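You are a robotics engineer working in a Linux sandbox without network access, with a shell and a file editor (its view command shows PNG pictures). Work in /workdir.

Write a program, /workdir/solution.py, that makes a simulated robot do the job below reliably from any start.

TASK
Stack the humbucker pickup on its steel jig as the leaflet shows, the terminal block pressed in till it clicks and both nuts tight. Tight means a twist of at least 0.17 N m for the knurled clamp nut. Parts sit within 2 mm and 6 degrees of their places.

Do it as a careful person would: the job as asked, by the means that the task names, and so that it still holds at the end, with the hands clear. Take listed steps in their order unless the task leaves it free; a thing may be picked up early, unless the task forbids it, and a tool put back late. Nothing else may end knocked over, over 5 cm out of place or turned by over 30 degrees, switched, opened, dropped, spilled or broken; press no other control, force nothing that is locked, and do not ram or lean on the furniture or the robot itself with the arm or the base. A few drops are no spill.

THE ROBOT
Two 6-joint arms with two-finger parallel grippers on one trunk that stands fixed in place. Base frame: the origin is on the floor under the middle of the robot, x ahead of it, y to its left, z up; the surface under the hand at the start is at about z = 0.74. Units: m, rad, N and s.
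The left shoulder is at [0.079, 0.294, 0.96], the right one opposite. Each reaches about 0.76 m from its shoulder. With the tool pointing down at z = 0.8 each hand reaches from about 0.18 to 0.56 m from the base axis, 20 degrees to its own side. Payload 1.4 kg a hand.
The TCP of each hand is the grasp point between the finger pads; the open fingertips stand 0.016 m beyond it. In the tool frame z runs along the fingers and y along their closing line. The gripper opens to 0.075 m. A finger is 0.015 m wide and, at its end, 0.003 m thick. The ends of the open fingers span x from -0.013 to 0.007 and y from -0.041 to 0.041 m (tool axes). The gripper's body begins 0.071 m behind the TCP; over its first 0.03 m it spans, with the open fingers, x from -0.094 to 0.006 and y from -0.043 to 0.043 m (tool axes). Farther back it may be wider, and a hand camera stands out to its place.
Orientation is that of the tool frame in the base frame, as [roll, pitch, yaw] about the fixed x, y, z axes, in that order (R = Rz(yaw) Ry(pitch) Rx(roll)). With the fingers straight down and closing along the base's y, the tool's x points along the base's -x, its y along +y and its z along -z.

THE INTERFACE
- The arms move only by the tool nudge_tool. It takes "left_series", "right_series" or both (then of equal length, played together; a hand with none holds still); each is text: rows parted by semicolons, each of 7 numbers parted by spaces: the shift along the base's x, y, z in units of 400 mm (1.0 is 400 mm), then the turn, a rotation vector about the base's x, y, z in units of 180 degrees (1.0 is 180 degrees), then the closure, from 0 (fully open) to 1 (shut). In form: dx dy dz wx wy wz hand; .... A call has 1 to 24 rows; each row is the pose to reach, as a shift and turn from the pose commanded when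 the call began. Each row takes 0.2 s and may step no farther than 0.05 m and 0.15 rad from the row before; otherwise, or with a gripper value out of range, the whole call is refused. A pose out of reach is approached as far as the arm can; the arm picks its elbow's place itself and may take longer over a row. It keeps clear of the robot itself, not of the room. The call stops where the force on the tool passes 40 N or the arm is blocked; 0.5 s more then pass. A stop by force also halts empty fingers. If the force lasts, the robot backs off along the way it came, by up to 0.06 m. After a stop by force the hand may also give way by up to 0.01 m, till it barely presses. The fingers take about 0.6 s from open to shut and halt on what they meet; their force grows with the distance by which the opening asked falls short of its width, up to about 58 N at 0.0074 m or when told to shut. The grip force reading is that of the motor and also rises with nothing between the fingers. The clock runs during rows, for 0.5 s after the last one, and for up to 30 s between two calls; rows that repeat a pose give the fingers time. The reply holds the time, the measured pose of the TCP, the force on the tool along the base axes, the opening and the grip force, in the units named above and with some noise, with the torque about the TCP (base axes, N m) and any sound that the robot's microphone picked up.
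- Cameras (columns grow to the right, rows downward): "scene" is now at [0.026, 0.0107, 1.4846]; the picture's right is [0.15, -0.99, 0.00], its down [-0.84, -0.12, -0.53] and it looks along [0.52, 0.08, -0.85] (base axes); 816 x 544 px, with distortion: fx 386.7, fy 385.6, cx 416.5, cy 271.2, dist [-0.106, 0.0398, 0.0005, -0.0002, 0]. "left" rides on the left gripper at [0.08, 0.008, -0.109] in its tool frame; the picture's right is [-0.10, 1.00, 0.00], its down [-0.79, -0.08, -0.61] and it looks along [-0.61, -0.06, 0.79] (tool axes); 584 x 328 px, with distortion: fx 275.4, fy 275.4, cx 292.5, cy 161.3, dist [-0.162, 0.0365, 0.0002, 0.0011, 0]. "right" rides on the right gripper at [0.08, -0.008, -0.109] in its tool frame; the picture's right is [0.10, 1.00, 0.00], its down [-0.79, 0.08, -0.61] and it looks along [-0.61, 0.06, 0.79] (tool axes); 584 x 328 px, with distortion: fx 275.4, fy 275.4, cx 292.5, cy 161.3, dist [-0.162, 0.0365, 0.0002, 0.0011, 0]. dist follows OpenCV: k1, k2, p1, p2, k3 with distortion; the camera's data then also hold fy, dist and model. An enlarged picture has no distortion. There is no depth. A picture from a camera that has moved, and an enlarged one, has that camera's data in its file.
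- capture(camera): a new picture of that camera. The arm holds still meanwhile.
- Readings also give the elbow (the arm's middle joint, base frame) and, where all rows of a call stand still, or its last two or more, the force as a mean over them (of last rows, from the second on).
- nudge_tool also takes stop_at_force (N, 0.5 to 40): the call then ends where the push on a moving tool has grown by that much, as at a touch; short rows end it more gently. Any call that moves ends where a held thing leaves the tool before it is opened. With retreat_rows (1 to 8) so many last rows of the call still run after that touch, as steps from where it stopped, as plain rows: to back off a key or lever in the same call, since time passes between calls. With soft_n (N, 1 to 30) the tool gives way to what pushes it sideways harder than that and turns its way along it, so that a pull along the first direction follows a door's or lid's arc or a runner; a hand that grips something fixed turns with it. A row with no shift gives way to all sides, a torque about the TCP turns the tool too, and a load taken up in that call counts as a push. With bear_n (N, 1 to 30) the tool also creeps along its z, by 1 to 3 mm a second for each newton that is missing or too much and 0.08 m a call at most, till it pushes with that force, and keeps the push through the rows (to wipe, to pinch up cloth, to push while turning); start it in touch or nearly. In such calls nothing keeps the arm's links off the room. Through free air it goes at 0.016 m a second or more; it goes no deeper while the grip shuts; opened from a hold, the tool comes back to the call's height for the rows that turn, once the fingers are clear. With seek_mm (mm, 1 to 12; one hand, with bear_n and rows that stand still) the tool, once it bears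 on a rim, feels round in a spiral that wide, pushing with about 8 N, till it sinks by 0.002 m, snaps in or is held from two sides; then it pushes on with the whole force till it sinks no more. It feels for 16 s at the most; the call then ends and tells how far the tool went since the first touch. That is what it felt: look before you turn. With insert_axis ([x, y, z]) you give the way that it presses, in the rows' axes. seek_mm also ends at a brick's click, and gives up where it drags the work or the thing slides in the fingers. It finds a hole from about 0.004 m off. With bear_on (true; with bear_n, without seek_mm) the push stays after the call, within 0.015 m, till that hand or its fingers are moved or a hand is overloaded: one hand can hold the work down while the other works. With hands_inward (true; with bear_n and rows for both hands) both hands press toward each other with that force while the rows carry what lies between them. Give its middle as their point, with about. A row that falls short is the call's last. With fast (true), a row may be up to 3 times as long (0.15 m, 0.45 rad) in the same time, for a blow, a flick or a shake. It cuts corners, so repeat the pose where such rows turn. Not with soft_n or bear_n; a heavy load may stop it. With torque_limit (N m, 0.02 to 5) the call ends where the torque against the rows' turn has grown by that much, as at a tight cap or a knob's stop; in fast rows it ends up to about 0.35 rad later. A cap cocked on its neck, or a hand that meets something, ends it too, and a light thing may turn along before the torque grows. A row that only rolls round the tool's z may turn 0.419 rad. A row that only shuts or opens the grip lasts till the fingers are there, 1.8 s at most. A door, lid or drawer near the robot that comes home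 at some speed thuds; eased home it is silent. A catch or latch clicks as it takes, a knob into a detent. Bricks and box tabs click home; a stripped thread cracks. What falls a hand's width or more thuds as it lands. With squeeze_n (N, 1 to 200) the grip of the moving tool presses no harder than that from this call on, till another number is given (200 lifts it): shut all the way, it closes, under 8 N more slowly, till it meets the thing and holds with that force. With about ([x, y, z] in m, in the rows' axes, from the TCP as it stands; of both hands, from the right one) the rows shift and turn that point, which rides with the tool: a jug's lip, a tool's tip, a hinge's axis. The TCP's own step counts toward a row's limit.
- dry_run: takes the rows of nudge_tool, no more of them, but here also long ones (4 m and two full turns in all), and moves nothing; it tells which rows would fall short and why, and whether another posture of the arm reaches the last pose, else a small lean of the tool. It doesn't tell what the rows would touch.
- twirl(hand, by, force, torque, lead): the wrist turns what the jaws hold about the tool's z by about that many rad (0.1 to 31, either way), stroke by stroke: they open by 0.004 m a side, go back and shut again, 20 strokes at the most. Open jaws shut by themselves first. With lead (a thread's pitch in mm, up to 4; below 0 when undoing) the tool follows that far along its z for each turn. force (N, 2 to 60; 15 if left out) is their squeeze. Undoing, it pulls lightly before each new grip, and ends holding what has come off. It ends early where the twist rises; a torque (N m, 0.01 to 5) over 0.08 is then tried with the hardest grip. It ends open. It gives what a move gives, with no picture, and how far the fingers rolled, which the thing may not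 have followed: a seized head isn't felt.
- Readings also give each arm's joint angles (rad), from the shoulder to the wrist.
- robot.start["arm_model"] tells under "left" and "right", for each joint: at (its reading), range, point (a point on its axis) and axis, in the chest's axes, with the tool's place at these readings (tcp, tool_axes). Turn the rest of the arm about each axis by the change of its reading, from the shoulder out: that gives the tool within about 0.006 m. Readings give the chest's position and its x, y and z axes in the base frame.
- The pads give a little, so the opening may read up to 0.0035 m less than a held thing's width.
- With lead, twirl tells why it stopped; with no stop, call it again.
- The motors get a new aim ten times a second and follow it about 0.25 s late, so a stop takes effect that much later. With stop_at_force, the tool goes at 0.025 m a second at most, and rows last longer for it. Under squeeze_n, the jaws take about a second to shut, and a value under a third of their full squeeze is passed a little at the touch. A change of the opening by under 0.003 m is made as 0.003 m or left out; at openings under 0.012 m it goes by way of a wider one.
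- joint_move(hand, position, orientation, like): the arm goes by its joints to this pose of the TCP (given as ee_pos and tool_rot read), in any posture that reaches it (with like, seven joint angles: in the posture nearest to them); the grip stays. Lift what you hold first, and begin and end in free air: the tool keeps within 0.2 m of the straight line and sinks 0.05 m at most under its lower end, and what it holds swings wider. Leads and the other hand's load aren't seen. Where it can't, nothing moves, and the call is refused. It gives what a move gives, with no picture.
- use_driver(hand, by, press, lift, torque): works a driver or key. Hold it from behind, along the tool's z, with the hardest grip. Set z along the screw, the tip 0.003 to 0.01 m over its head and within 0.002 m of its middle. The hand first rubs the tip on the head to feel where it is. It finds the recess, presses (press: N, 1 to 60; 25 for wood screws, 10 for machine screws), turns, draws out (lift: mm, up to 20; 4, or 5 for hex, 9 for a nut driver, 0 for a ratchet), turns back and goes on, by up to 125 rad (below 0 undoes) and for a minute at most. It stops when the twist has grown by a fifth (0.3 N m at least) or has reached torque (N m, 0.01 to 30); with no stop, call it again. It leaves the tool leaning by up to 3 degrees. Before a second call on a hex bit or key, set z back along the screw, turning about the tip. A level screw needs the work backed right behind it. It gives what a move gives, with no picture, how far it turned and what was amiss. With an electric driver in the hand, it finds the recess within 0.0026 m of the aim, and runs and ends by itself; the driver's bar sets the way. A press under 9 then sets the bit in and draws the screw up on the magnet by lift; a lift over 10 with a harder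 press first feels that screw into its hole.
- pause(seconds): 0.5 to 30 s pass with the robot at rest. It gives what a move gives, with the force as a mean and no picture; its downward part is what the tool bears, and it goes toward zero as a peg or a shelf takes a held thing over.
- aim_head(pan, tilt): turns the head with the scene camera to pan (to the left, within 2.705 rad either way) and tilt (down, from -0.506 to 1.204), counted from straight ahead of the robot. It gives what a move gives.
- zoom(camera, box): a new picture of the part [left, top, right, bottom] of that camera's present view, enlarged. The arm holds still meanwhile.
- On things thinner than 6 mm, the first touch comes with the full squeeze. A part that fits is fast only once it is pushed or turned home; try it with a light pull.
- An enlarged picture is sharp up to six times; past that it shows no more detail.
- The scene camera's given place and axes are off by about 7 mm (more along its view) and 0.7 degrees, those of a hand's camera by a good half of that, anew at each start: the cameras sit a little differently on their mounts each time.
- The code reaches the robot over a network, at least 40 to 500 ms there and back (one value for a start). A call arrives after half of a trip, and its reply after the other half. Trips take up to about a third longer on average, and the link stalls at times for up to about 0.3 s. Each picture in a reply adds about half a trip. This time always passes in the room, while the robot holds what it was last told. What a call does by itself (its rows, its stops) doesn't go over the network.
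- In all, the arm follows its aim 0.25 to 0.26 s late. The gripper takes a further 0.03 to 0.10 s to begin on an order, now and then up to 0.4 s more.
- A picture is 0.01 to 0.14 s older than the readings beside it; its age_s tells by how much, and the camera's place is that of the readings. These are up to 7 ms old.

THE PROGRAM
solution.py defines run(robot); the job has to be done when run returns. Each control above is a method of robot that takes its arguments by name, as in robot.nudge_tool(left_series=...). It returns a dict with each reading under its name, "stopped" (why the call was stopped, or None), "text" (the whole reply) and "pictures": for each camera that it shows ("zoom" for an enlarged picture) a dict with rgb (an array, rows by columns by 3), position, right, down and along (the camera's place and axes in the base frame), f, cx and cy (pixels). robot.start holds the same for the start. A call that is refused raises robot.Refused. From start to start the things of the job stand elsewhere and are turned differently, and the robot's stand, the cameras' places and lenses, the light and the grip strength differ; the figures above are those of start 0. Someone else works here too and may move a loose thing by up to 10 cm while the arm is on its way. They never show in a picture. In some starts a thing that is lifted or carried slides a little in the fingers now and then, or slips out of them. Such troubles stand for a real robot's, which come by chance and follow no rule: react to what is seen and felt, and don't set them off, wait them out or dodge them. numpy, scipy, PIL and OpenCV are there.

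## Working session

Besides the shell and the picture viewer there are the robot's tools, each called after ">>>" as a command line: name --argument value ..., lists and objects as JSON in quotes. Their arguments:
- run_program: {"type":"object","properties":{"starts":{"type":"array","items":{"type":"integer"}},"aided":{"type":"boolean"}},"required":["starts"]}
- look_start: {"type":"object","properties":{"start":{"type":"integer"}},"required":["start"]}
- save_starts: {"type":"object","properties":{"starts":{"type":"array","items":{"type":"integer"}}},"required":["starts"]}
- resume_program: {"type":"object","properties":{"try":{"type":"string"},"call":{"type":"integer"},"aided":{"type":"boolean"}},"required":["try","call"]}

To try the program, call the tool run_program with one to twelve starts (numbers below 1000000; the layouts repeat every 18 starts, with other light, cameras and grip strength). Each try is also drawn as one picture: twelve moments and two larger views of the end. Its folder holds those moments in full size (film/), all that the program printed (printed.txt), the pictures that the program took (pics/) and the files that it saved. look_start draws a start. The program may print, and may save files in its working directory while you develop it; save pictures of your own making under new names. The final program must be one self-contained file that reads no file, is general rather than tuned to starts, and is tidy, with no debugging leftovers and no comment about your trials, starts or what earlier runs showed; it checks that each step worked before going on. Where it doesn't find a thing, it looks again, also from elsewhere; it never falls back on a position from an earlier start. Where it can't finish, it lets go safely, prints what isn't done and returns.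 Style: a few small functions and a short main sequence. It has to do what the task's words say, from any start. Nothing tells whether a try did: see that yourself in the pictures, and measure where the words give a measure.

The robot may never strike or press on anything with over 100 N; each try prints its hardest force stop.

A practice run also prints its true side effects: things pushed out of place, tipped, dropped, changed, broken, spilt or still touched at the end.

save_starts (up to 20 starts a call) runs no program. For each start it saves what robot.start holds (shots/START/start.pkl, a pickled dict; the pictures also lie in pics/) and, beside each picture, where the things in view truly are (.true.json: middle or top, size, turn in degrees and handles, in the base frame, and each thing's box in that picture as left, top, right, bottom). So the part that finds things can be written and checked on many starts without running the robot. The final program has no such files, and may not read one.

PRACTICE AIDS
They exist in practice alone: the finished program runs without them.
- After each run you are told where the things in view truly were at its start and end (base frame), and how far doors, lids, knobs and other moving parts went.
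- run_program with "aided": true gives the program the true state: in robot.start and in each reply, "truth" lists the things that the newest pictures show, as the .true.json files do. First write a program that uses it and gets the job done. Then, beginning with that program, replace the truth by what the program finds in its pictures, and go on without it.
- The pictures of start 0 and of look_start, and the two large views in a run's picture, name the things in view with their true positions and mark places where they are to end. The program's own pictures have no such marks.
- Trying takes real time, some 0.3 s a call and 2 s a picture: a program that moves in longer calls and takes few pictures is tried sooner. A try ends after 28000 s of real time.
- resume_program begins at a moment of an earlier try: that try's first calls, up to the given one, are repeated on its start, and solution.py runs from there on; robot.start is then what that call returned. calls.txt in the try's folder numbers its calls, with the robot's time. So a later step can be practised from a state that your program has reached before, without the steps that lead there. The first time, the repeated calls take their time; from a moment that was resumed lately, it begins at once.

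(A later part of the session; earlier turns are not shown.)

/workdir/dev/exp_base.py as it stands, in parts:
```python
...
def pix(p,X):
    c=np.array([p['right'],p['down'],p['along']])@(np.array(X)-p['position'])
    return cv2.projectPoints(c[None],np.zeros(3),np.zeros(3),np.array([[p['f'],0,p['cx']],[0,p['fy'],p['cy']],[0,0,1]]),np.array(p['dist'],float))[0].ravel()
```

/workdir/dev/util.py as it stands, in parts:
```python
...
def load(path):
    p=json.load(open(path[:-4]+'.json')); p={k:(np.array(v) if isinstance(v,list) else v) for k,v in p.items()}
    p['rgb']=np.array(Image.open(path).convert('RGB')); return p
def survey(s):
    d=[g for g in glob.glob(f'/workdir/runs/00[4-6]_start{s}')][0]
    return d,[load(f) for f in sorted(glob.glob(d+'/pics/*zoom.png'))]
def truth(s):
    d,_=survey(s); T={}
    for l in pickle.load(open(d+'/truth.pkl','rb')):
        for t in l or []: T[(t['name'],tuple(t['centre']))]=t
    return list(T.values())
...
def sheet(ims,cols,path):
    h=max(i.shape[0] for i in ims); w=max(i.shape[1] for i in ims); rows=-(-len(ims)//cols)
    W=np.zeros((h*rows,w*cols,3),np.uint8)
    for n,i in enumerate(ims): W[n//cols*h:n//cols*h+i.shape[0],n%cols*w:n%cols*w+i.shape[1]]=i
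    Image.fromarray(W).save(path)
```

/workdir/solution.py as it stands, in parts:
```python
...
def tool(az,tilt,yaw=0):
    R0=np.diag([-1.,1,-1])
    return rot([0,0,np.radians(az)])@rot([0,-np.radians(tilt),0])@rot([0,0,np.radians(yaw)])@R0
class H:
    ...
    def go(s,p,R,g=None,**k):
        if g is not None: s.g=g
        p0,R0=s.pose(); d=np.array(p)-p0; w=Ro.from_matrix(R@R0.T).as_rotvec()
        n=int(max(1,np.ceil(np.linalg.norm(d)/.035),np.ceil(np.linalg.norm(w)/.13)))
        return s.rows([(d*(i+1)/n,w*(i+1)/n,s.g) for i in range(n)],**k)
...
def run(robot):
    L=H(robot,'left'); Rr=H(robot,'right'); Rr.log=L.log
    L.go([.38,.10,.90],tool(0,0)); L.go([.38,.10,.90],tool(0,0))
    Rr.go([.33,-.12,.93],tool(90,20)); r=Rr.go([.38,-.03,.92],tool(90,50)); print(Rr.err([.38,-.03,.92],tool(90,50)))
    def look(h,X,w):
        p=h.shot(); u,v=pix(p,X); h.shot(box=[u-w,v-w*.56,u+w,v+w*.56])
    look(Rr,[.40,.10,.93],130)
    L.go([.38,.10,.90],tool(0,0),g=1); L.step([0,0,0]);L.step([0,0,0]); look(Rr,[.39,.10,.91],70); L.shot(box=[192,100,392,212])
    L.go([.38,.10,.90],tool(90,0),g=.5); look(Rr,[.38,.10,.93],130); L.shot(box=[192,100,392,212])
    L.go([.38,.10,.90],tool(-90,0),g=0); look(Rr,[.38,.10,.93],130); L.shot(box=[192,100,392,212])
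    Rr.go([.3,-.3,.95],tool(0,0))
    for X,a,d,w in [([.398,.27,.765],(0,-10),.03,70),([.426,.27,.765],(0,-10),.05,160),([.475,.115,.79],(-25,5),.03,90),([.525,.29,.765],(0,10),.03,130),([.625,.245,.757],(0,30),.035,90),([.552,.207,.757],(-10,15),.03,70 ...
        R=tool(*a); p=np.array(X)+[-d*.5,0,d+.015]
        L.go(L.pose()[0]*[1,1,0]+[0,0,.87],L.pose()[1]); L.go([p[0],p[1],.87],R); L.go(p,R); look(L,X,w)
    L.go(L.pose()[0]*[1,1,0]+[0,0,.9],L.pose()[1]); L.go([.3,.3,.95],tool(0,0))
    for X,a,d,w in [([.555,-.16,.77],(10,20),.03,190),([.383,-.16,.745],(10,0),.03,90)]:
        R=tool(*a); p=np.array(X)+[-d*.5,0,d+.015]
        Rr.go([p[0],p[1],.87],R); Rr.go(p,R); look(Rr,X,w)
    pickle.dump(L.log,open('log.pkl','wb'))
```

View /tmp/a.png

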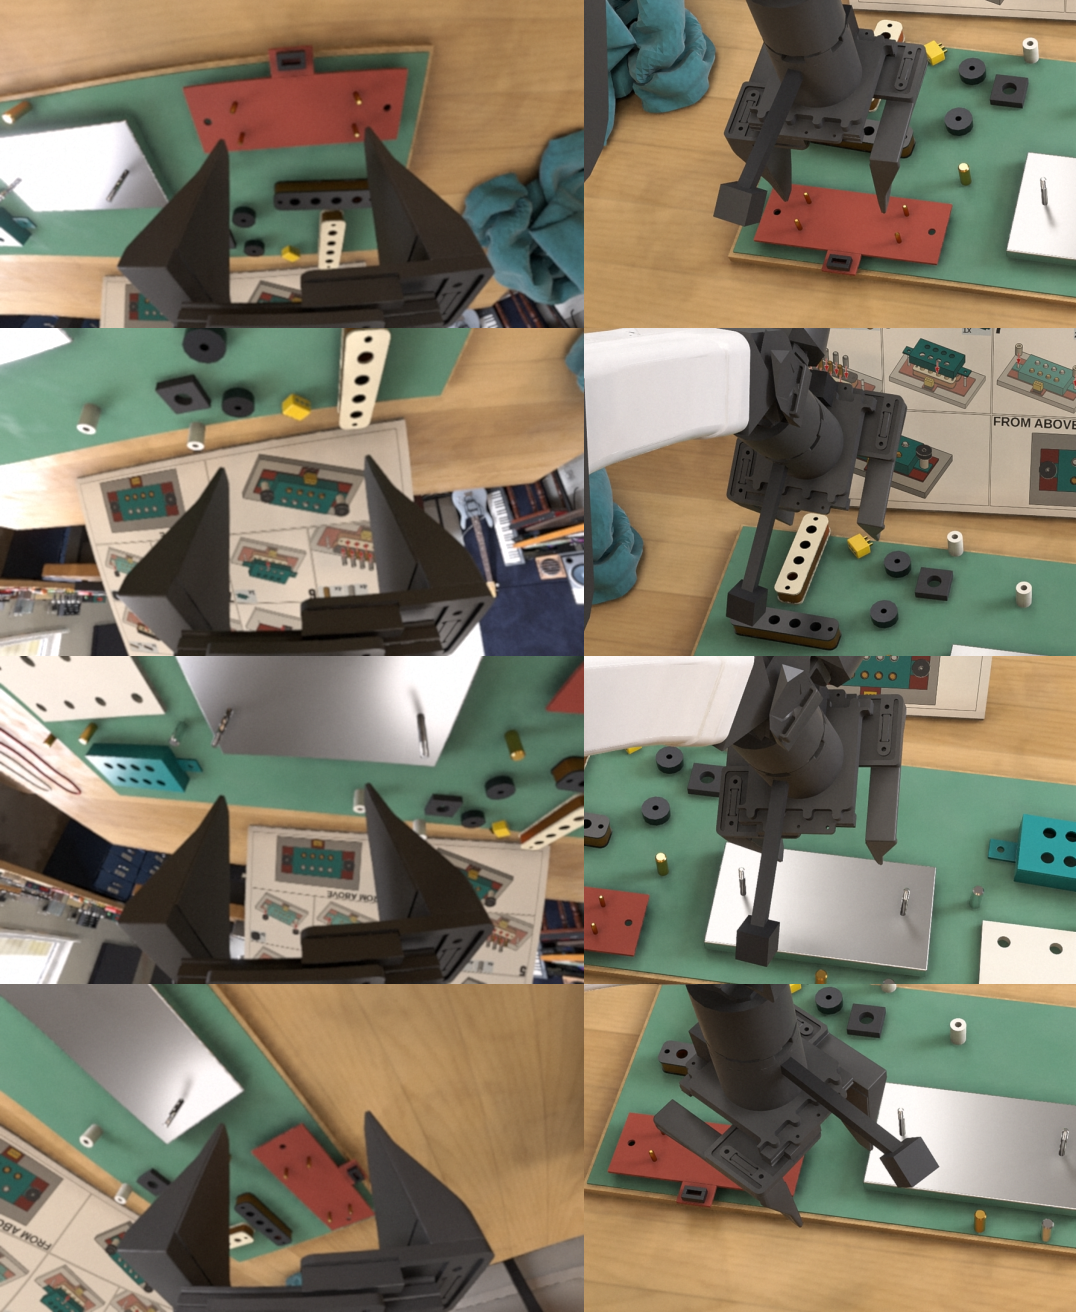

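View /tmp/b.png

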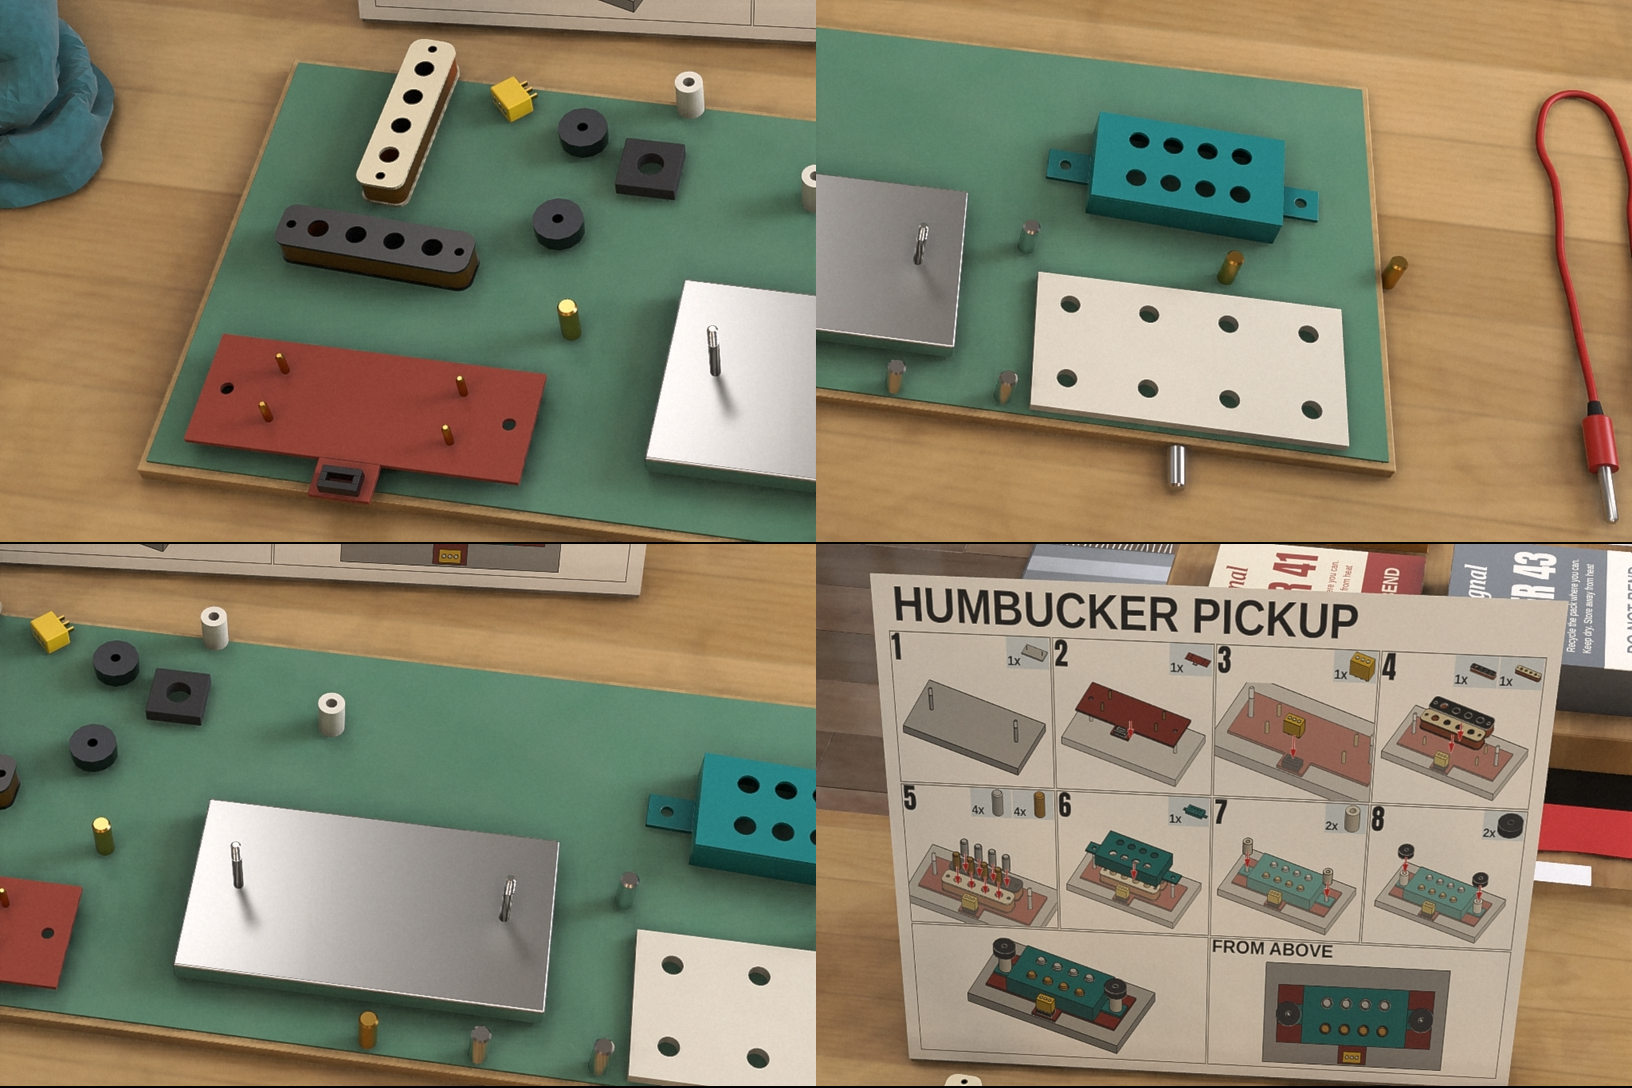

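```bash
cd /workdir; python3 - <<'EOF'
s=open('solution.py').read()
s=s.replace("    L.go([.38,.10,.90],tool(-90,0),g=0);","    L.go([.38,.10,.90],tool(0,0)); L.go([.38,.10,.90],tool(-90,0),g=0);")
open('solution.py','w').write(s)
EOF
```

```text
(no output)
```

>>> run_program --starts '[0]'

```text
start 0: the program ran to its end; ended at 77 s after 72 calls; force stops 0; side effects: none; picture: runs/009_start0/film.png
truly, at the start (base frame, m): potting jig middle [0.475, 0.05, 0.776], turned -90.0 degrees; pickup base plate middle [0.426, 0.27, 0.768], turned -90.0 degrees; pickup coil middle [0.604, 0.295, 0.759], turned -3.0 degrees; pole piece middle [0.495, 0.189, 0.762], turned 76.0 degrees; pole piece middle [0.405, 0.042, 0.762], turned -178.0 degrees; pole piece middle [0.497, -0.184, 0.762], turned -171.0 degrees; pole piece middle [0.514, -0.275, 0.751], turned 46.0 degrees; pickup coil middle [0.525, 0.29, 0.759], turned -93.0 degrees; pole piece middle [0.405, -0.011, 0.762], turned 153.0 degrees; pole piece middle [0.407, -0.068, 0.762], turned -48.0 degrees; pole piece middle [0.383, -0.16, 0.745], turned 91.0 degrees; pole piece middle [0.501, -0.075, 0.762], turned 122.0 degrees; pickup cover middle [0.555, -0.16, 0.761], turned -93.0 degrees; clamp sleeve middle [0.64, 0.158, 0.761], turned -34.0 degrees; clamp sleeve middle [0.59, 0.086, 0.761], turned -22.0 degrees; knurled clamp nut middle [0.552, 0.207, 0.757], turned 102.0 degrees
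truly, at the end (base frame, m): potting jig middle [0.475, 0.05, 0.776], turned -90.0 degrees; pickup base plate middle [0.426, 0.27, 0.768], turned -90.0 degrees; pickup coil middle [0.604, 0.295, 0.759], turned -3.0 degrees; pole piece middle [0.495, 0.189, 0.762], turned 76.0 degrees; pole piece middle [0.405, 0.042, 0.762], turned -178.0 degrees; pole piece middle [0.497, -0.184, 0.762], turned -171.0 degrees; pole piece middle [0.514, -0.275, 0.751], turned 46.0 degrees; pickup coil middle [0.525, 0.29, 0.759], turned -93.0 degrees; pole piece middle [0.405, -0.011, 0.762], turned 153.0 degrees; pole piece middle [0.407, -0.068, 0.762], turned -48.0 degrees; pole piece middle [0.383, -0.16, 0.745], turned 91.0 degrees; pole piece middle [0.501, -0.075, 0.762], turned 122.0 degrees; pickup cover middle [0.555, -0.16, 0.761], turned -93.0 degrees; clamp sleeve middle [0.64, 0.158, 0.761], turned -34.0 degrees; clamp sleeve middle [0.59, 0.086, 0.761], turned -22.0 degrees; knurled clamp nut middle [0.552, 0.207, 0.757], turned 102.0 degrees
(array([ 0.3, -0.3,  1.7]), array([ 0.2, -0.6,  0.2]))
```

```bash
cd /workdir/dev; rm /tmp/a.png /tmp/b.png; python3 - <<'EOF'
from util import *
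log=pickle.load(open('../runs/009_start0/log.pkl','rb'))
pics=[l for l in log if l[0]=='pic']
z=[p[3]['rgb'][::-1,::-1] for p in pics if 'dist' not in p[3]]
print(len(z),z[0].shape)
sheet(z[:7]+[pics[0][3]['rgb'][::-1,::-1]],2,'/tmp/a.png'); sheet(z[7:],2,'/tmp/b.png')
EOF
```

```text
17 (327, 584, 3)
```

View /tmp/a.png

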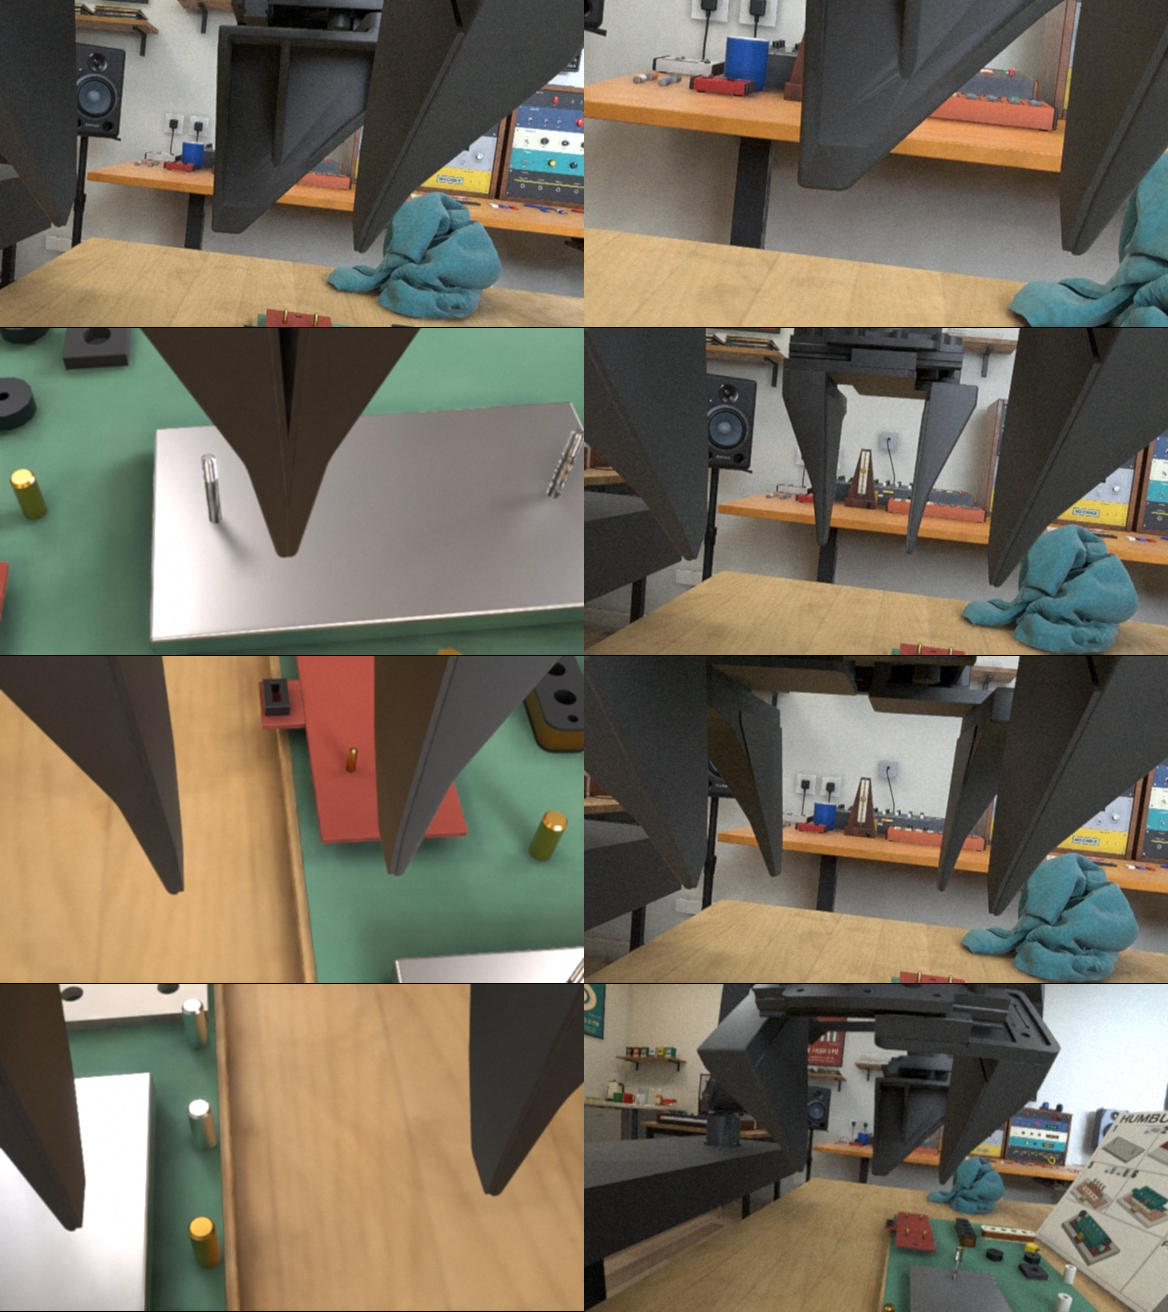

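View /tmp/b.png

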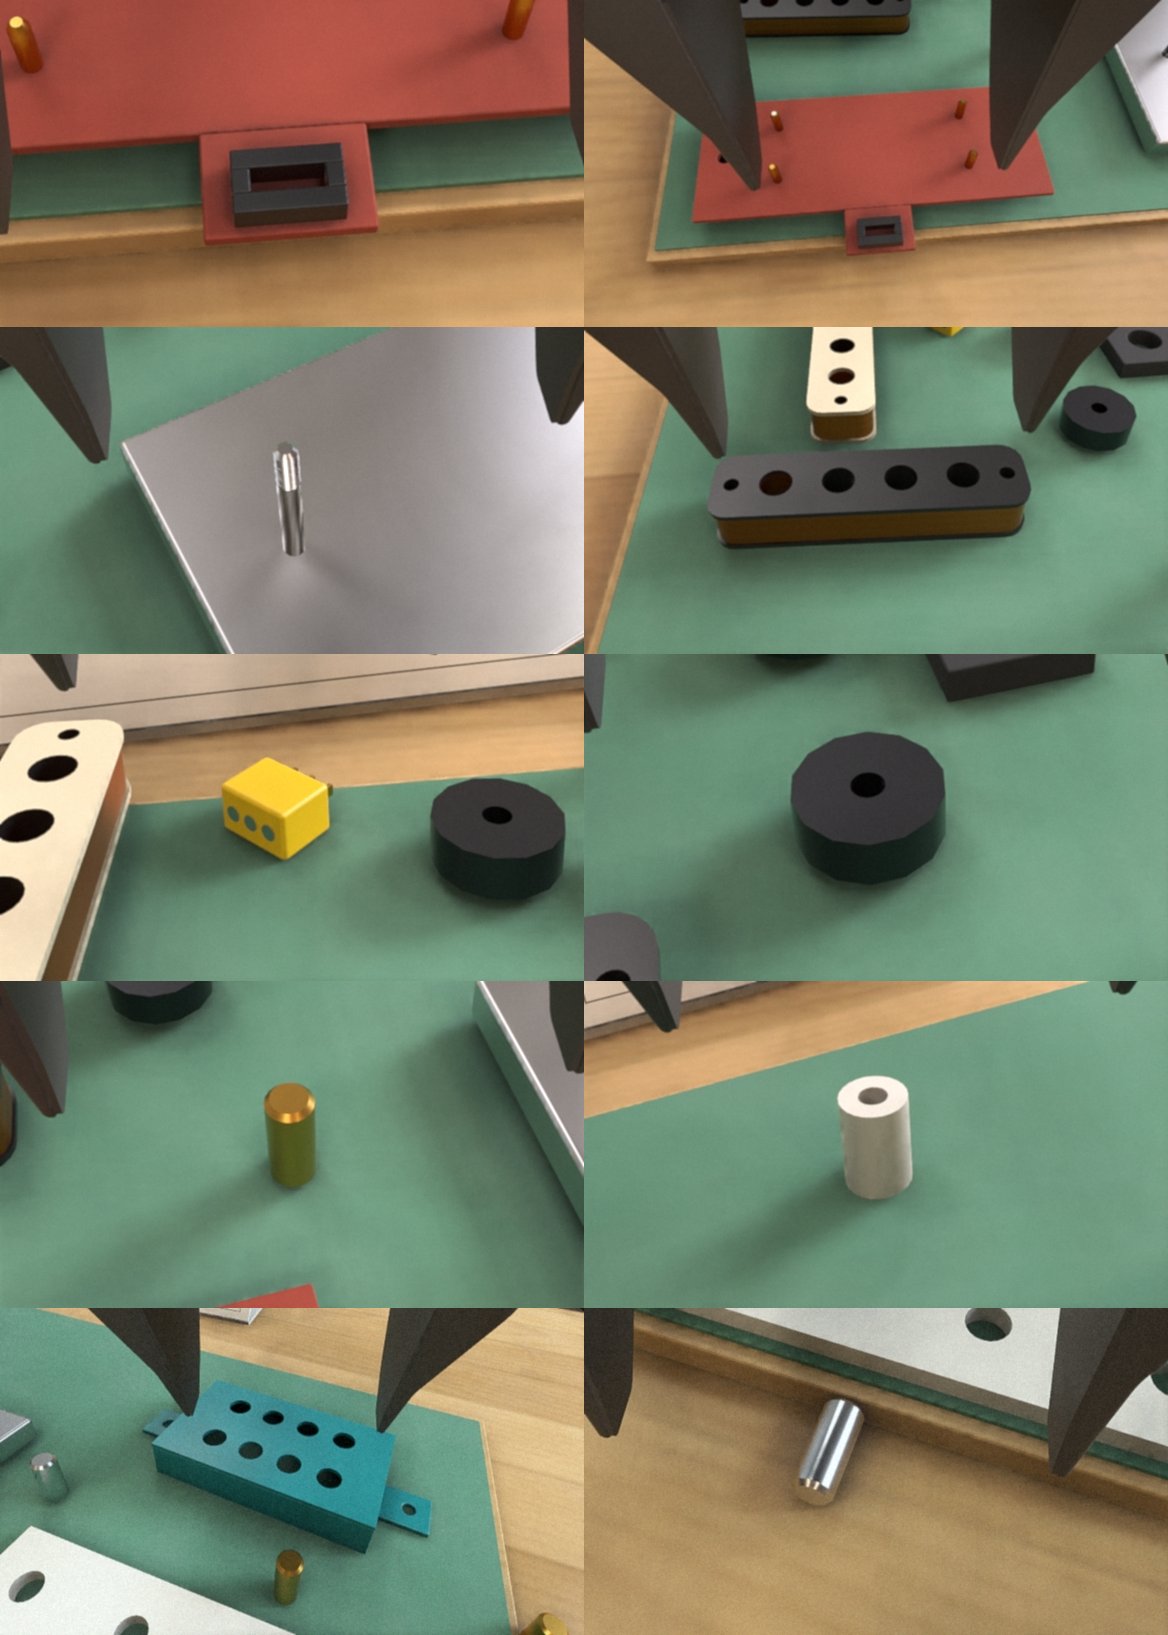

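```bash
cd /workdir
cd dev; cat > p1_geom.py <<'EOF'
"""Stacks the humbucker pickup on its jig. Lengths are in mm, angles in rad, poses are 4 x 4 matrices."""
import cv2
import numpy as np
from scipy.spatial import ConvexHull
from scipy.spatial.transform import Rotation

DEG = np.pi / 180
X, Y, Z = np.eye(3)


# ---------------------------------------------------------------- geometry

def pose(at=(0, 0, 0), turn=(0, 0, 0)):
    """The pose at a point, turned by a rotation vector."""
    T = np.eye(4)
    T[:3, :3] = cv2.Rodrigues(np.array(turn, float))[0]
    T[:3, 3] = at
    return T


def frame(at, x, y, z):
    T = np.eye(4)
    T[:3] = np.column_stack([x, y, z, at])
    return T


def inv(T):
    return np.linalg.inv(T)


def apply(T, points):
    return np.asarray(points, float) @ T[:3, :3].T + T[:3, 3]


def turn_of(T):
    return Rotation.from_matrix(T[:3, :3]).as_rotvec()


def about(point, turn):
    return pose(point, turn) @ pose(-np.asarray(point, float))


def norm(v):
    return np.linalg.norm(v, axis=-1)


def unit(v):
    return v / np.maximum(norm(v), 1e-9)[..., None]


def ring(r, z, x=0, y=0, n=32):
    a = np.arange(n) * 2 * np.pi / n
    return np.column_stack([x + r * np.cos(a), y + r * np.sin(a), np.full(n, z)])


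def rod(r, z0, z1, x=0, y=0, n=32):
    return np.vstack([ring(r, z0, x, y, n), ring(r, z1, x, y, n)])


def slab(length, width, z0, z1, x=0, y=0, corner=0):
    return np.vstack([rod(corner, z0, z1, x + i * (length / 2 - corner), y + j * (width / 2 - corner), 16 if corner else 1)
                      for i in (-1, 1) for j in (-1, 1)])


def hole(r, z, x=0, y=0, facing=1):
    """A rim on a face that looks up (or down), as its corners and the face's normal."""
    return ring(r, z, x, y, 24), facing * Z


class Shape:
    """Convex solids and rims, with points along all their edges."""

    def __init__(self, solids, rims=(), step=1.5):
        self.solids, self.planes, edges = solids, [], []
        for corners in solids:
            hull = ConvexHull(corners)
            self.planes.append(np.unique(hull.equations.round(5), axis=0))
            normals = hull.equations[:, :3]
            for i, others in enumerate(hull.neighbors):
                for k, j in enumerate(others):
                    if i < j and normals[i] @ normals[j] < 0.9999:
                        edges.append((*corners[np.delete(hull.simplices[i], k)], normals[i], normals[j]))
        for corners, normal in rims:
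            edges += [(a, b, normal, normal) for a, b in zip(corners, np.roll(corners, 1, 0))]
        rows = []
        for a, b, n1, n2 in edges:
            n = max(1, round(norm(b - a) / step))
            rows += [(a + (b - a) * (i + 0.5) / n, unit(b - a), n1, n2, [norm(b - a) / n] * 3) for i in range(n)]
        self.points, self.tangents, self.n1, self.n2, lengths = np.array(rows).transpose(1, 0, 2)
        self.lengths = lengths[:, 0]
        bend = (self.n1 * self.n2).sum(1)
        self.smooth = (bend > 0.85) & (bend < 0.9999)
        self.corners = np.vstack(solids)
        self.middle = (self.corners.min(0) + self.corners.max(0)) / 2
        self.radius = norm(self.corners - self.middle).max()

    def facing(self, eye):
        """Which edge points face an eye: creases, rims and the outline of round sides."""
        a, b = (((eye - self.points) * n).sum(1) > 0 for n in (self.n1, self.n2))
        return (a | b) & ~(self.smooth & a & b)

    def hides(self, points, eye, margin=-0.2):
        """Which points lie behind the solids, these being grown by the margin."""
        rays = eye - points
        t = np.clip(((self.middle - points) * rays).sum(1) / (rays * rays).sum(1), 0, 1)
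        near = np.flatnonzero(norm(points + t[:, None] * rays - self.middle) < self.radius + 3)
        hidden = np.zeros(len(points), bool)
        for planes in self.planes if len(near) else ():
            height = points[near] @ planes[:, :3].T + planes[:, 3] - margin
            rate = rays[near] @ planes[:, :3].T + 1e-9
            enter = np.where(rate < 0, -height / rate, 0).max(1).clip(0)
            leave = np.where(rate > 0, -height / rate, 1).min(1)
            hidden[near] |= leave > enter
        return hidden

    def distance(self, points):
        """How far points lie outside the solids, at least."""
        return np.min([(points @ p[:, :3].T + p[:, 3]).max(-1) for p in self.planes], axis=0)


class Body:
    def __init__(self, kind, T, shape=None):
        self.kind, self.T, self.shape = kind, T, shape or SHAPES[kind]

    @property
    def middle(self):
        return apply(self.T, self.shape.middle)

    def at(self, T):
        return Body(self.kind, T, self.shape)

EOF
cat > p3_vision.py <<'EOF'

# ---------------------------------------------------------------- fitting shapes to pictures

class View:
    """An enlarged picture, its camera's pose and its colour gradients."""

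    def __init__(self, picture, T):
        self.T, self.rgb, self.f = T, picture["rgb"], picture["f"]
        self.centre = np.array([picture["cx"], picture["cy"]])
        self.size = np.array(self.rgb.shape[1::-1])
        self.tone = cv2.GaussianBlur(np.log(self.rgb.astype(np.float32) + 25), (0, 0), 1.0)
        self.gx = cv2.Sobel(self.tone, -1, 1, 0, scale=1 / 8)
        self.gy = cv2.Sobel(self.tone, -1, 0, 1, scale=1 / 8)
        self.grain = max(0.002, float(np.percentile(norm(self.gx[::4, ::4]), 35)))

    @property
    def eye(self):
        return self.T[:3, 3]

    def project(self, points):
        c = (points - self.eye) @ self.T[:3, :3]
        return c[..., :2] / np.maximum(c[..., 2:], 1) * self.f + self.centre

    def ray(self, pixels):
        flat = (np.asarray(pixels) - self.centre) / self.f
        return np.concatenate([flat, np.ones_like(flat[..., :1])], -1) @ self.T[:3, :3].T

    def on_level(self, pixels, z):
        ray = self.ray(pixels)
        return self.eye + ray * ((z - self.eye[2]) / ray[..., 2:])

    def shows(self, pixels, border=3):
        return ((pixels > border) & (pixels < self.size - 1 - border)).all(-1)

    def sample(self, image, pixels):
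        flat = pixels.astype(np.float32).reshape(len(pixels), -1, 2)
        return cv2.remap(image, flat, None, cv2.INTER_LINEAR).reshape(*pixels.shape[:-1], -1)

    def contrast(self, pixels, normals):
        """How strongly an edge with these normals shows at these pixels."""
        gx, gy = self.sample(self.gx, pixels), self.sample(self.gy, pixels)
        nx, ny = normals[..., :1], normals[..., 1:]
        return (norm(gx * nx + gy * ny) - 0.8 * norm(gx * ny - gy * nx)).clip(0)

    def belief(self, contrast):
        return contrast ** 2 / (contrast ** 2 + (3 * self.grain) ** 2 + 0.008 ** 2)


def camera_pose(picture):
    T = frame(1000 * np.array(picture["position"]), picture["right"], picture["down"], picture["along"])
    return pose(T[:3, 3], turn_of(T))


def outline(view, bodies, others=(), most=700):
    """The bodies' edge points that the view should show, with their pixels and normals in the picture."""
    points, tangents, lengths = [], [], []
    for body in bodies:
        seen = body.shape.facing(apply(inv(body.T), view.eye))
        points.append(apply(body.T, body.shape.points[seen]))
        tangents.append(body.shape.tangents[seen] @ body.T[:3, :3].T)
        lengths.append(body.shape.lengths[seen])
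    points, tangents, lengths = np.vstack(points), np.vstack(tangents), np.concatenate(lengths)
    pixels = view.project(points)
    along = view.project(points + tangents) - pixels
    spans = np.cumsum(norm(along) * lengths * view.shows(pixels))
    keep = np.flatnonzero(np.diff(spans // max(2.5, spans[-1] / most), prepend=0))
    for body in [*bodies, *others]:
        to_body = inv(body.T)
        margin = 0.4 if body.kind == "finger" and body not in bodies else -0.2
        keep = keep[~body.shape.hides(apply(to_body, points[keep]), apply(to_body, view.eye), margin)]
    return points[keep], pixels[keep], unit(along[keep])[:, ::-1] * [1, -1]


def support(view, pixels, normals):
    """For each edge point, how well the picture bears it out, from 0 to 1."""
    if not len(pixels):
        return np.zeros(0)
    line = pixels[:, None] + np.arange(-3, 4)[:, None] * normals[:, None]
    contrast = view.contrast(line, normals[:, None])
    top = contrast[:, 2:5].max(1)
    return view.belief(top) * (top >= 0.9 * contrast.max(1))


def best_shift(view, pixels, normals, reach):
    """The shift in the picture, within the reach, that lays the edge points best on edges."""
    few = slice(None, None, max(1, len(pixels) // 160))
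    shift = np.zeros(2)
    for span, step in ((reach, max(2, reach / 14)), (max(2, reach / 14), max(1, reach / 42))):
        side = np.arange(-span, span + 0.01, step)
        shifts = shift + np.stack(np.meshgrid(side, side), -1).reshape(-1, 2)
        score = view.belief(view.contrast(pixels[few, None] + shifts, normals[few, None])).mean(0)
        shift = shifts[np.argmax(score * (1 - 0.12 * (norm(shifts) / reach) ** 2))]
    return shift


def edge_offsets(view, pixels, normals, reach):
    """Along each normal, the edges that the picture has: their offsets and how much each is to be believed."""
    steps = np.arange(-reach - 1, reach + 2.0)
    c = view.contrast(pixels[:, None] + steps[:, None] * normals[:, None], normals[:, None])
    a, b, c = c[:, :-2], c[:, 1:-1], c[:, 2:]
    offsets = steps[1:-1] + np.clip(0.5 * (a - c) / (a - 2 * b + c - 1e-9), -0.5, 0.5)
    return offsets, ((b > a) & (b >= c)) * view.belief(b) * (b / (b.max(1, keepdims=True) + 1e-9)) ** 0.5


def fit(views, bodies, others, pivot, spread, search=0, reaches=(9, 5, 3)):
    """Moves the bodies as one till their edges meet those in the views.

    The spread tells how far they may be off along and about the pivot's axes, the search how many mm sideways
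    they are first looked for. Returns the motion and the share of the edges that were found."""
    spread, change, share = np.array(spread, float), np.zeros(6), 0.0
    for turn, reach in enumerate(reaches):
        moved = pivot @ pose(change[:3], change[3:])
        now = [b.at(moved @ inv(pivot) @ b.T) for b in bodies]
        rows = []
        for view in views:
            points, pixels, normals = outline(view, now, others)
            if len(points) < 8:
                continue
            nudges = [moved @ pose(d[:3], d[3:]) @ inv(moved) for d in np.eye(6) * 1e-3]
            slopes = np.stack([((view.project(apply(n, points)) - pixels) * normals).sum(1) for n in nudges], 1) * 1e3
            shift = np.zeros(2)
            if search and turn == 0:
                shift = best_shift(view, pixels, normals, search * view.f / np.median(norm(points - view.eye)))
            offsets, beliefs = edge_offsets(view, pixels + shift, normals, reach)
            rows.append((slopes, offsets + (normals @ shift)[:, None], beliefs, normals @ shift))
        if not rows:
            return np.eye(4), 0.0
        slopes, offsets, beliefs, guess = (np.concatenate(part) for part in zip(*rows))
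        index = np.arange(len(slopes))
        for width in np.geomspace(0.7 * reach, 0.3 * reach, 4):
            weights = beliefs * np.exp(-0.5 * ((offsets - guess[:, None]) / width) ** 2)
            pick = weights.argmax(1)
            weighted = slopes.T * weights[index, pick] / (width ** 2 * max(1, len(slopes) / 150))
            step = np.linalg.solve(weighted @ slopes + np.diag(spread ** -2.0),
                                   weighted @ offsets[index, pick] - change / spread ** 2)
            guess = slopes @ step
        change += step
        share = float(((beliefs > 0.3) & (np.abs(offsets - guess[:, None]) < 1.5)).any(1).mean())
    return pivot @ pose(change[:3], change[3:]) @ inv(pivot), share

EOF
cat > meas.py <<'EOF'
from util import *
exec(open('p1_geom.py').read()); exec(open('p3_vision.py').read())
D=dict(jh=12,px=66,pr=2.5,pw=58,pt=2,tw=28,sl=19,sw=10,sh=8,sy=39,ol=14,ow=4,nx=42,ny=14,nr=1.75,hr=3.5,
 cf=1.5,cc=6,cw=21,cl=93,chr=5.2,cp=19,cnr=2.4, vl=104,vh=19.5,ew=20,eh=2.5,vr=6,er=3.5, polr=4.6,polh=23,polc=1,slr=3.1,nur=2.75,nuR=12.5,
 tl=17,tt=12,th=15,tp=6,tq=2,ts=5, yl=160,yw=80,yh=6,yr=5.5,ypx=42,ypy=45,ql=30,qh=8,qr=7,bl=630,bw=245,bi=3)
def shapes(D,only=None):
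    g=type('g',(),D); two=(-1,1); four=(-1.5,-.5,.5,1.5)
    S=dict(
    jig=lambda:Shape([slab(180,100,0,g.jh)]+[np.vstack([rod(g.pr,g.jh,49,i*g.px),ring(g.pr-1,50,i*g.px)]) for i in two]),
    plate=lambda:Shape([slab(154,g.pw,0,g.pt),slab(g.tw,77-g.pw,0,g.pt,0,-38.5),slab(g.sl,g.sw,g.pt,g.sh,0,-g.sy)]+[rod(g.nr,g.pt,15.5,i*g.nx,j*g.ny,16) for i in two for j in two],
        [hole(g.hr,g.pt,i*g.px) for i in two]+[(slab(g.ol,g.ow,g.sh,g.sh,0,-g.sy)[[0,2,6,4]],Z)]),
    coil=lambda:Shape([slab(96,24,0,g.cf,corner=g.cc),slab(96,24,16-g.cf,16,corner=g.cc),slab(g.cl,g.cw,g.cf,16-g.cf,corner=g.cc-1)],[hole(g.chr,16,i*g.cp) for i in four]+[hole(g.cnr,16,i*g.nx) for i in two]),
    cover=lambda:Shape([slab(g.vl,58,0,g.vh),slab(152,g.ew,0,g.eh)],[hole(g.vr,g.vh,i*g.cp,j*g.ny) for i in four for j in two]+[hole(g.er,g.eh,i*g.px) for i in two]),
    pole=lambda:Shape([np.vstack([ring(g.polr-g.polc,0),rod(g.polr,g.polc,g.polh-g.polc),ring(g.polr-g.polc,g.polh)])]),
    sleeve=lambda:Shape([rod(7,0,20)],[hole(g.slr,20)]),
    nut=lambda:Shape([rod(g.nuR,0,12)],[hole(g.nur,12)]),
    block=lambda:Shape([slab(g.tl,g.tt,0,g.th)]+[slab(g.tq,g.tq,-g.tp,0,i*g.ts) for i in (-1,0,1)],[hole(1.8,g.th,i*g.ts) for i in (-1,0,1)],1),
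    tray=lambda:Shape([slab(g.yl,g.yw,0,g.yh)],[hole(g.yr,g.yh,i*g.ypx,j*g.ypy/2) for i in four for j in two]),
    square=lambda:Shape([slab(g.ql,g.ql,0,g.qh)],[hole(g.qr,g.qh)]),
    board=lambda:Shape([slab(g.bl,g.bw,-11,-1),slab(g.bl-2*g.bi,g.bw-2*g.bi,-1,0)],step=3))
    return {k:v() for k,v in S.items() if only is None or k in only}
SHAPES=shapes(D)
def view(p): return View(p,camera_pose(p))
def draw(v,bodies,others=(),k=1,im=None):
    im=cv2.resize(v.rgb,None,fx=k,fy=k,interpolation=cv2.INTER_CUBIC) if im is None else im
    P,uv,n=outline(v,bodies,others,most=3000); s=support(v,uv,n)
    for (u,w),q in zip(uv,s): cv2.circle(im,(int(((u+.5)*k-.5)*16),int(((w+.5)*k-.5)*16)),8,(0,255,0) if q>.3 else (255,0,255),-1,cv2.LINE_AA,4)
    return im
def world(s):
    T=truth(s); B=[]
    pl=[t for t in T if 'plate' in t['name']][0]['centre']; x0=round(pl[0]*1000-426,-1); y0=round(pl[1]*1000-220,-1)
    for t in T:
        k={'jig':'jig','plate':'plate','coil':'coil','cover':'cover','piece':'pole','sleeve':'sleeve','nut':'nut'}[t['name'].split()[-1]]
        if t['tilt']: continue
        c=np.array(t['centre'])*1000; P=pose([c[0],c[1],round(t['foot_top_z'][0]*1000)],[0,0,t['yaw']*DEG])
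        if k=='plate': P=P@pose([0,9.5,0])
        B.append(Body(k,P))
    for k,x,y in(('board',515,0),('tray',442,-212),('square',590,120)): B.append(Body(k,pose([x+x0,y+y0,751],[0,0,-90*DEG])))
    return B
def calib(vs,B):
    S=[b for b in B if b.kind in('jig','plate','cover')]; piv=pose([500,S[0].T[1,3],760])
    for srch,sp in((25,[15,15,5,.01,.01,.01]),(3,[15,15,15,.02,.02,.02]),(0,[15,15,15,.02,.02,.02])):
        M,sh=fit(vs,S,[],piv,sp,srch)
        for v in vs: v.T=inv(M)@v.T
    return sh
if __name__=='__main__':
    import time
    d,ps=survey(0); vs=[view(p) for p in ps]; B=world(0); t=time.time(); print(calib(vs,B),time.time()-t)
    sheet([draw(vs[i],B) for i in (0,2,3,1)],2,'/tmp/a.png')
EOF
python3 meas.py
```

```text
0.8472222222222222 0.23035001754760742
```

View /tmp/a.png

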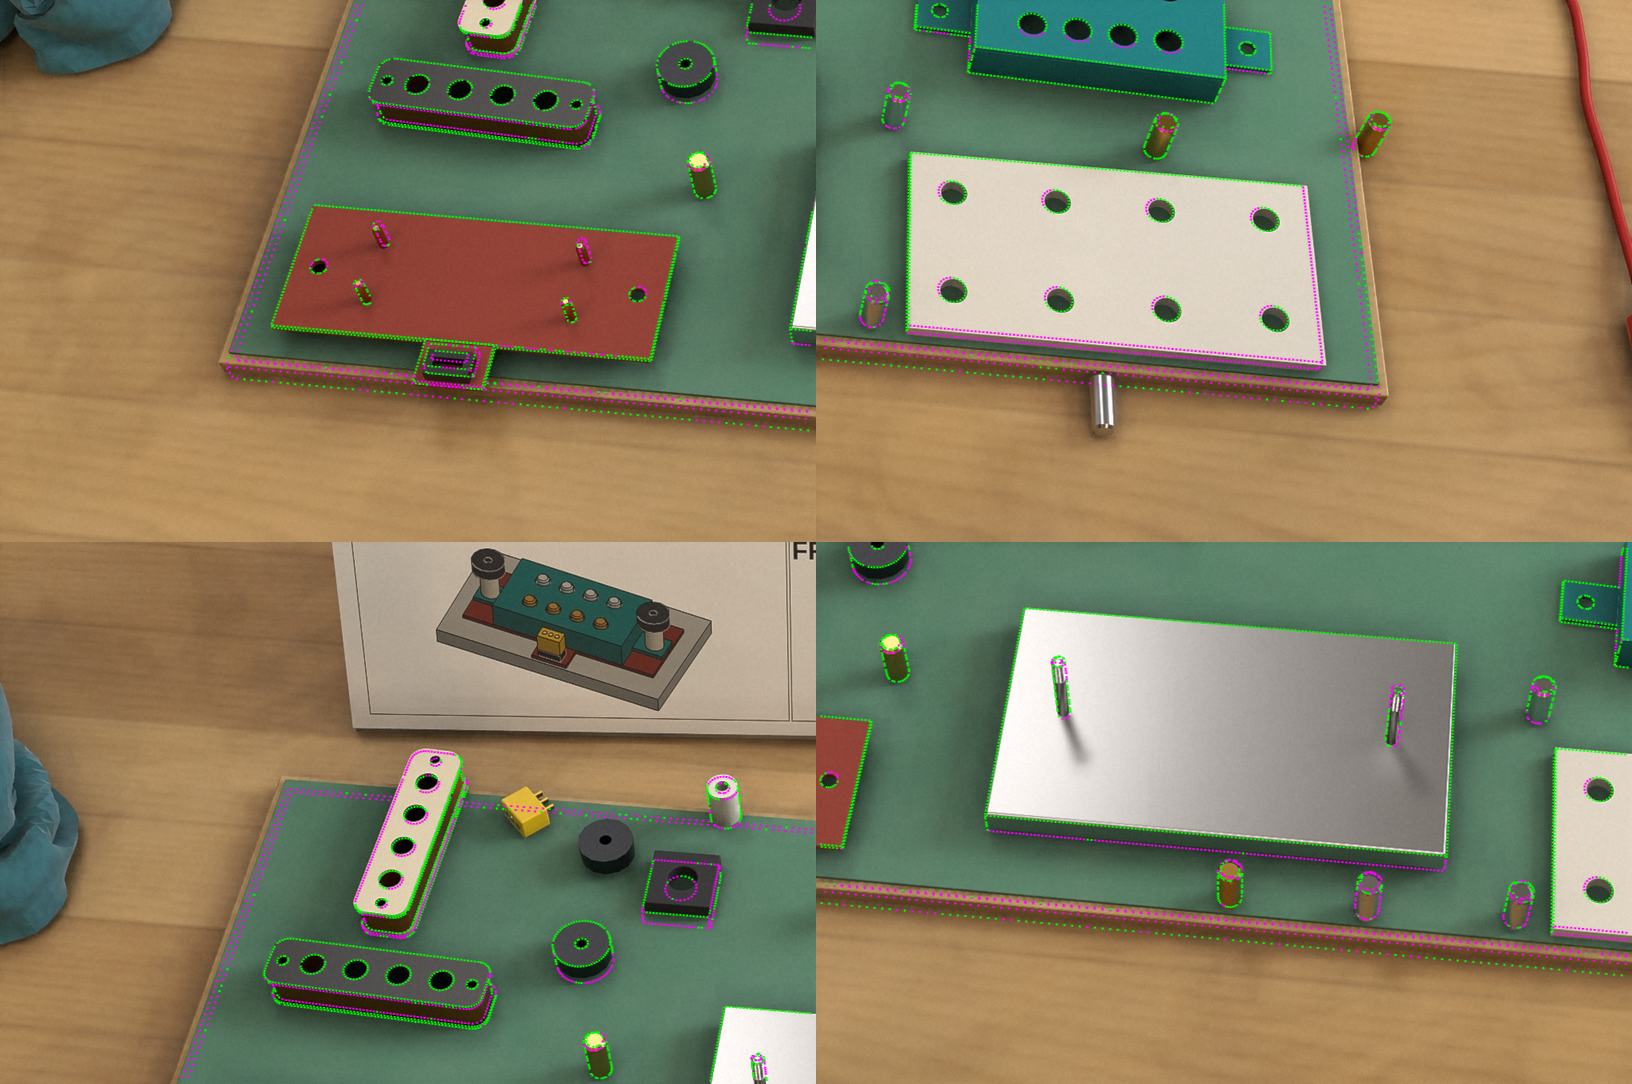

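```bash
cd /workdir/dev; cat > meas2.py <<'EOF'
from meas import *
import sys
D.update(bl=634,bw=248,qh=10,yl=162)
SH=shapes(D); SHAPES.update(SH)
inst={}
for s in (0,1,2,3,6,8,10,12,13,17):
    d,ps=survey(s); vs=[view(p) for p in ps]; B=world(s)
    for b in B:
        if b.kind=='board': b.T[0,3]+=3
        if b.kind=='square': b.T[0,3]+=3
    sh=calib(vs,B)
    for b in B:
        if b.kind=='pole' and len(inst.get('pole',[]))>14: continue
        vv=[v for v in vs if v.shows(v.project(b.middle),-100).all()] if b.kind!='board' else vs
        o=[c for c in B if c is not b and norm(c.middle-b.middle)<c.shape.radius+b.shape.radius+20]
        M,sh=fit(vv,[b],o,b.T,[3,3,.05,1e-4,1e-4,.02],4); b.T=M@b.T; inst.setdefault(b.kind,[]).append((vv,b,o))
def score(k,D):
    S=shapes(D,[k])[k]; tot=[]
    for vv,b,o in inst[k][:10]:
        c=Body(k,b.T,S); M,_=fit(vv,[c],o,c.T,[1,1,.05,1e-4,1e-4,.01],0,(3,)); c.T=M@c.T
        tot.append(np.concatenate([np.sqrt(v.contrast(*outline(v,[c],o)[1:])) for v in vv if len(outline(v,[c],o)[0])]).mean())
    return np.mean(tot)
for k,names in dict(board='bl bw bi',tray='yl yw yh yr ypx ypy',square='ql qh qr',jig='jh px',plate='pw pt tw px hr nx ny',coil='cp chr nx cnr cc',cover='vl vh ew eh vr er ny',nut='nuR nur').items():
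    for n in names.split():
        st=1. if D[n]>25 or n in('qh','bi','yh','cc') else .4
        vals=D[n]+st*np.arange(-2,3); sc=np.array([score(k,{**D,n:v}) for v in vals]); i=np.clip(sc.argmax(),1,3)
        a,b,c=sc[i-1:i+2]; best=vals[i]+st*np.clip(.5*(a-c)/(a-2*b+c),-1,1) if a-2*b+c<0 else vals[sc.argmax()]
        print(k,n,D[n],'->',round(best,2),end=' | '); D[n]=float(best)
    print()
    SHAPES.update(shapes(D,[k]))
    if k in('board','tray','square'):
        out=[]
        for vv,b,o in inst[k]:
            c=Body(k,b.T); M,_=fit(vv,[c],o,c.T,[3,3,.05,1e-4,1e-4,.02],3); b.T=M@b.T; b.shape=SHAPES[k]; out.append(b.T[:2,3].round(1))
        print(np.array(out).T)
EOF
time python3 meas2.py
```

```text
board bl 634 -> 635.45 | board bw 248 -> 249.24 | board bi 3 -> 3.19 | 
[[518.6 518.5 519.3 518.6 518.7 519.4 518.7 519.4 518.3 518.7]
 [ 51.7  48.8  48.8  51.9  49.3  48.6  48.9 248.3 148.5  48.9]]
tray yl 162 -> 161.53 | tray yw 80 -> 81.36 | tray yh 6 -> 5.68 | tray yr 5.5 -> 5.33 | tray ypx 42 -> 41.96 | tray ypy 45 -> 45.21 | 
[[ 441.8  441.8  442.4  441.7  441.6  442.4  441.8  442.3  441.8  441.6]
 [-162.8 -162.9 -163.  -162.9 -162.8 -162.9 -162.8   37.3  -63.1 -162.8]]
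square ql 30 -> 29.78 | square qh 10 -> 8.0 | square qr 7 -> 6.91 | 
[[595.6 595.6 595.2 595.8 596.3 595.1 595.9 595.2 595.4 596.1]
 [170.4 170.3 169.9 170.5 170.8 169.9 170.3 369.8 270.7 170.3]]
jig jh 12 -> 11.2 | jig px 66 -> 66.29 | 
plate pw 58 -> 58.35 | plate pt 2 -> 1.2 | plate tw 28 -> 28.12 | plate px 66.29127766534667 -> 66.2 | plate hr 3.5 -> 3.12 | plate nx 42 -> 42.06 | plate ny 14 -> 13.2 | 
coil cp 19 -> 19.08 | coil chr 5.2 -> 4.96 | coil nx 42.05578525732365 -> 42.19 | coil cnr 2.4 -> 2.27 | coil cc 6 -> 5.24 | 
cover vl 104 -> 103.93 | cover vh 19.5 -> 18.96 | cover ew 20 -> 19.82 | cover eh 2.5 -> 2.46 | cover vr 6 -> 5.62 | cover er 3.5 -> 3.25 | cover ny 13.2 -> 13.07 | 
nut nuR 12.5 -> 12.29 | nut nur 2.75 -> 2.74 | 
real	0m30.690s
user	0m29.922s
sys	0m1.011s
```

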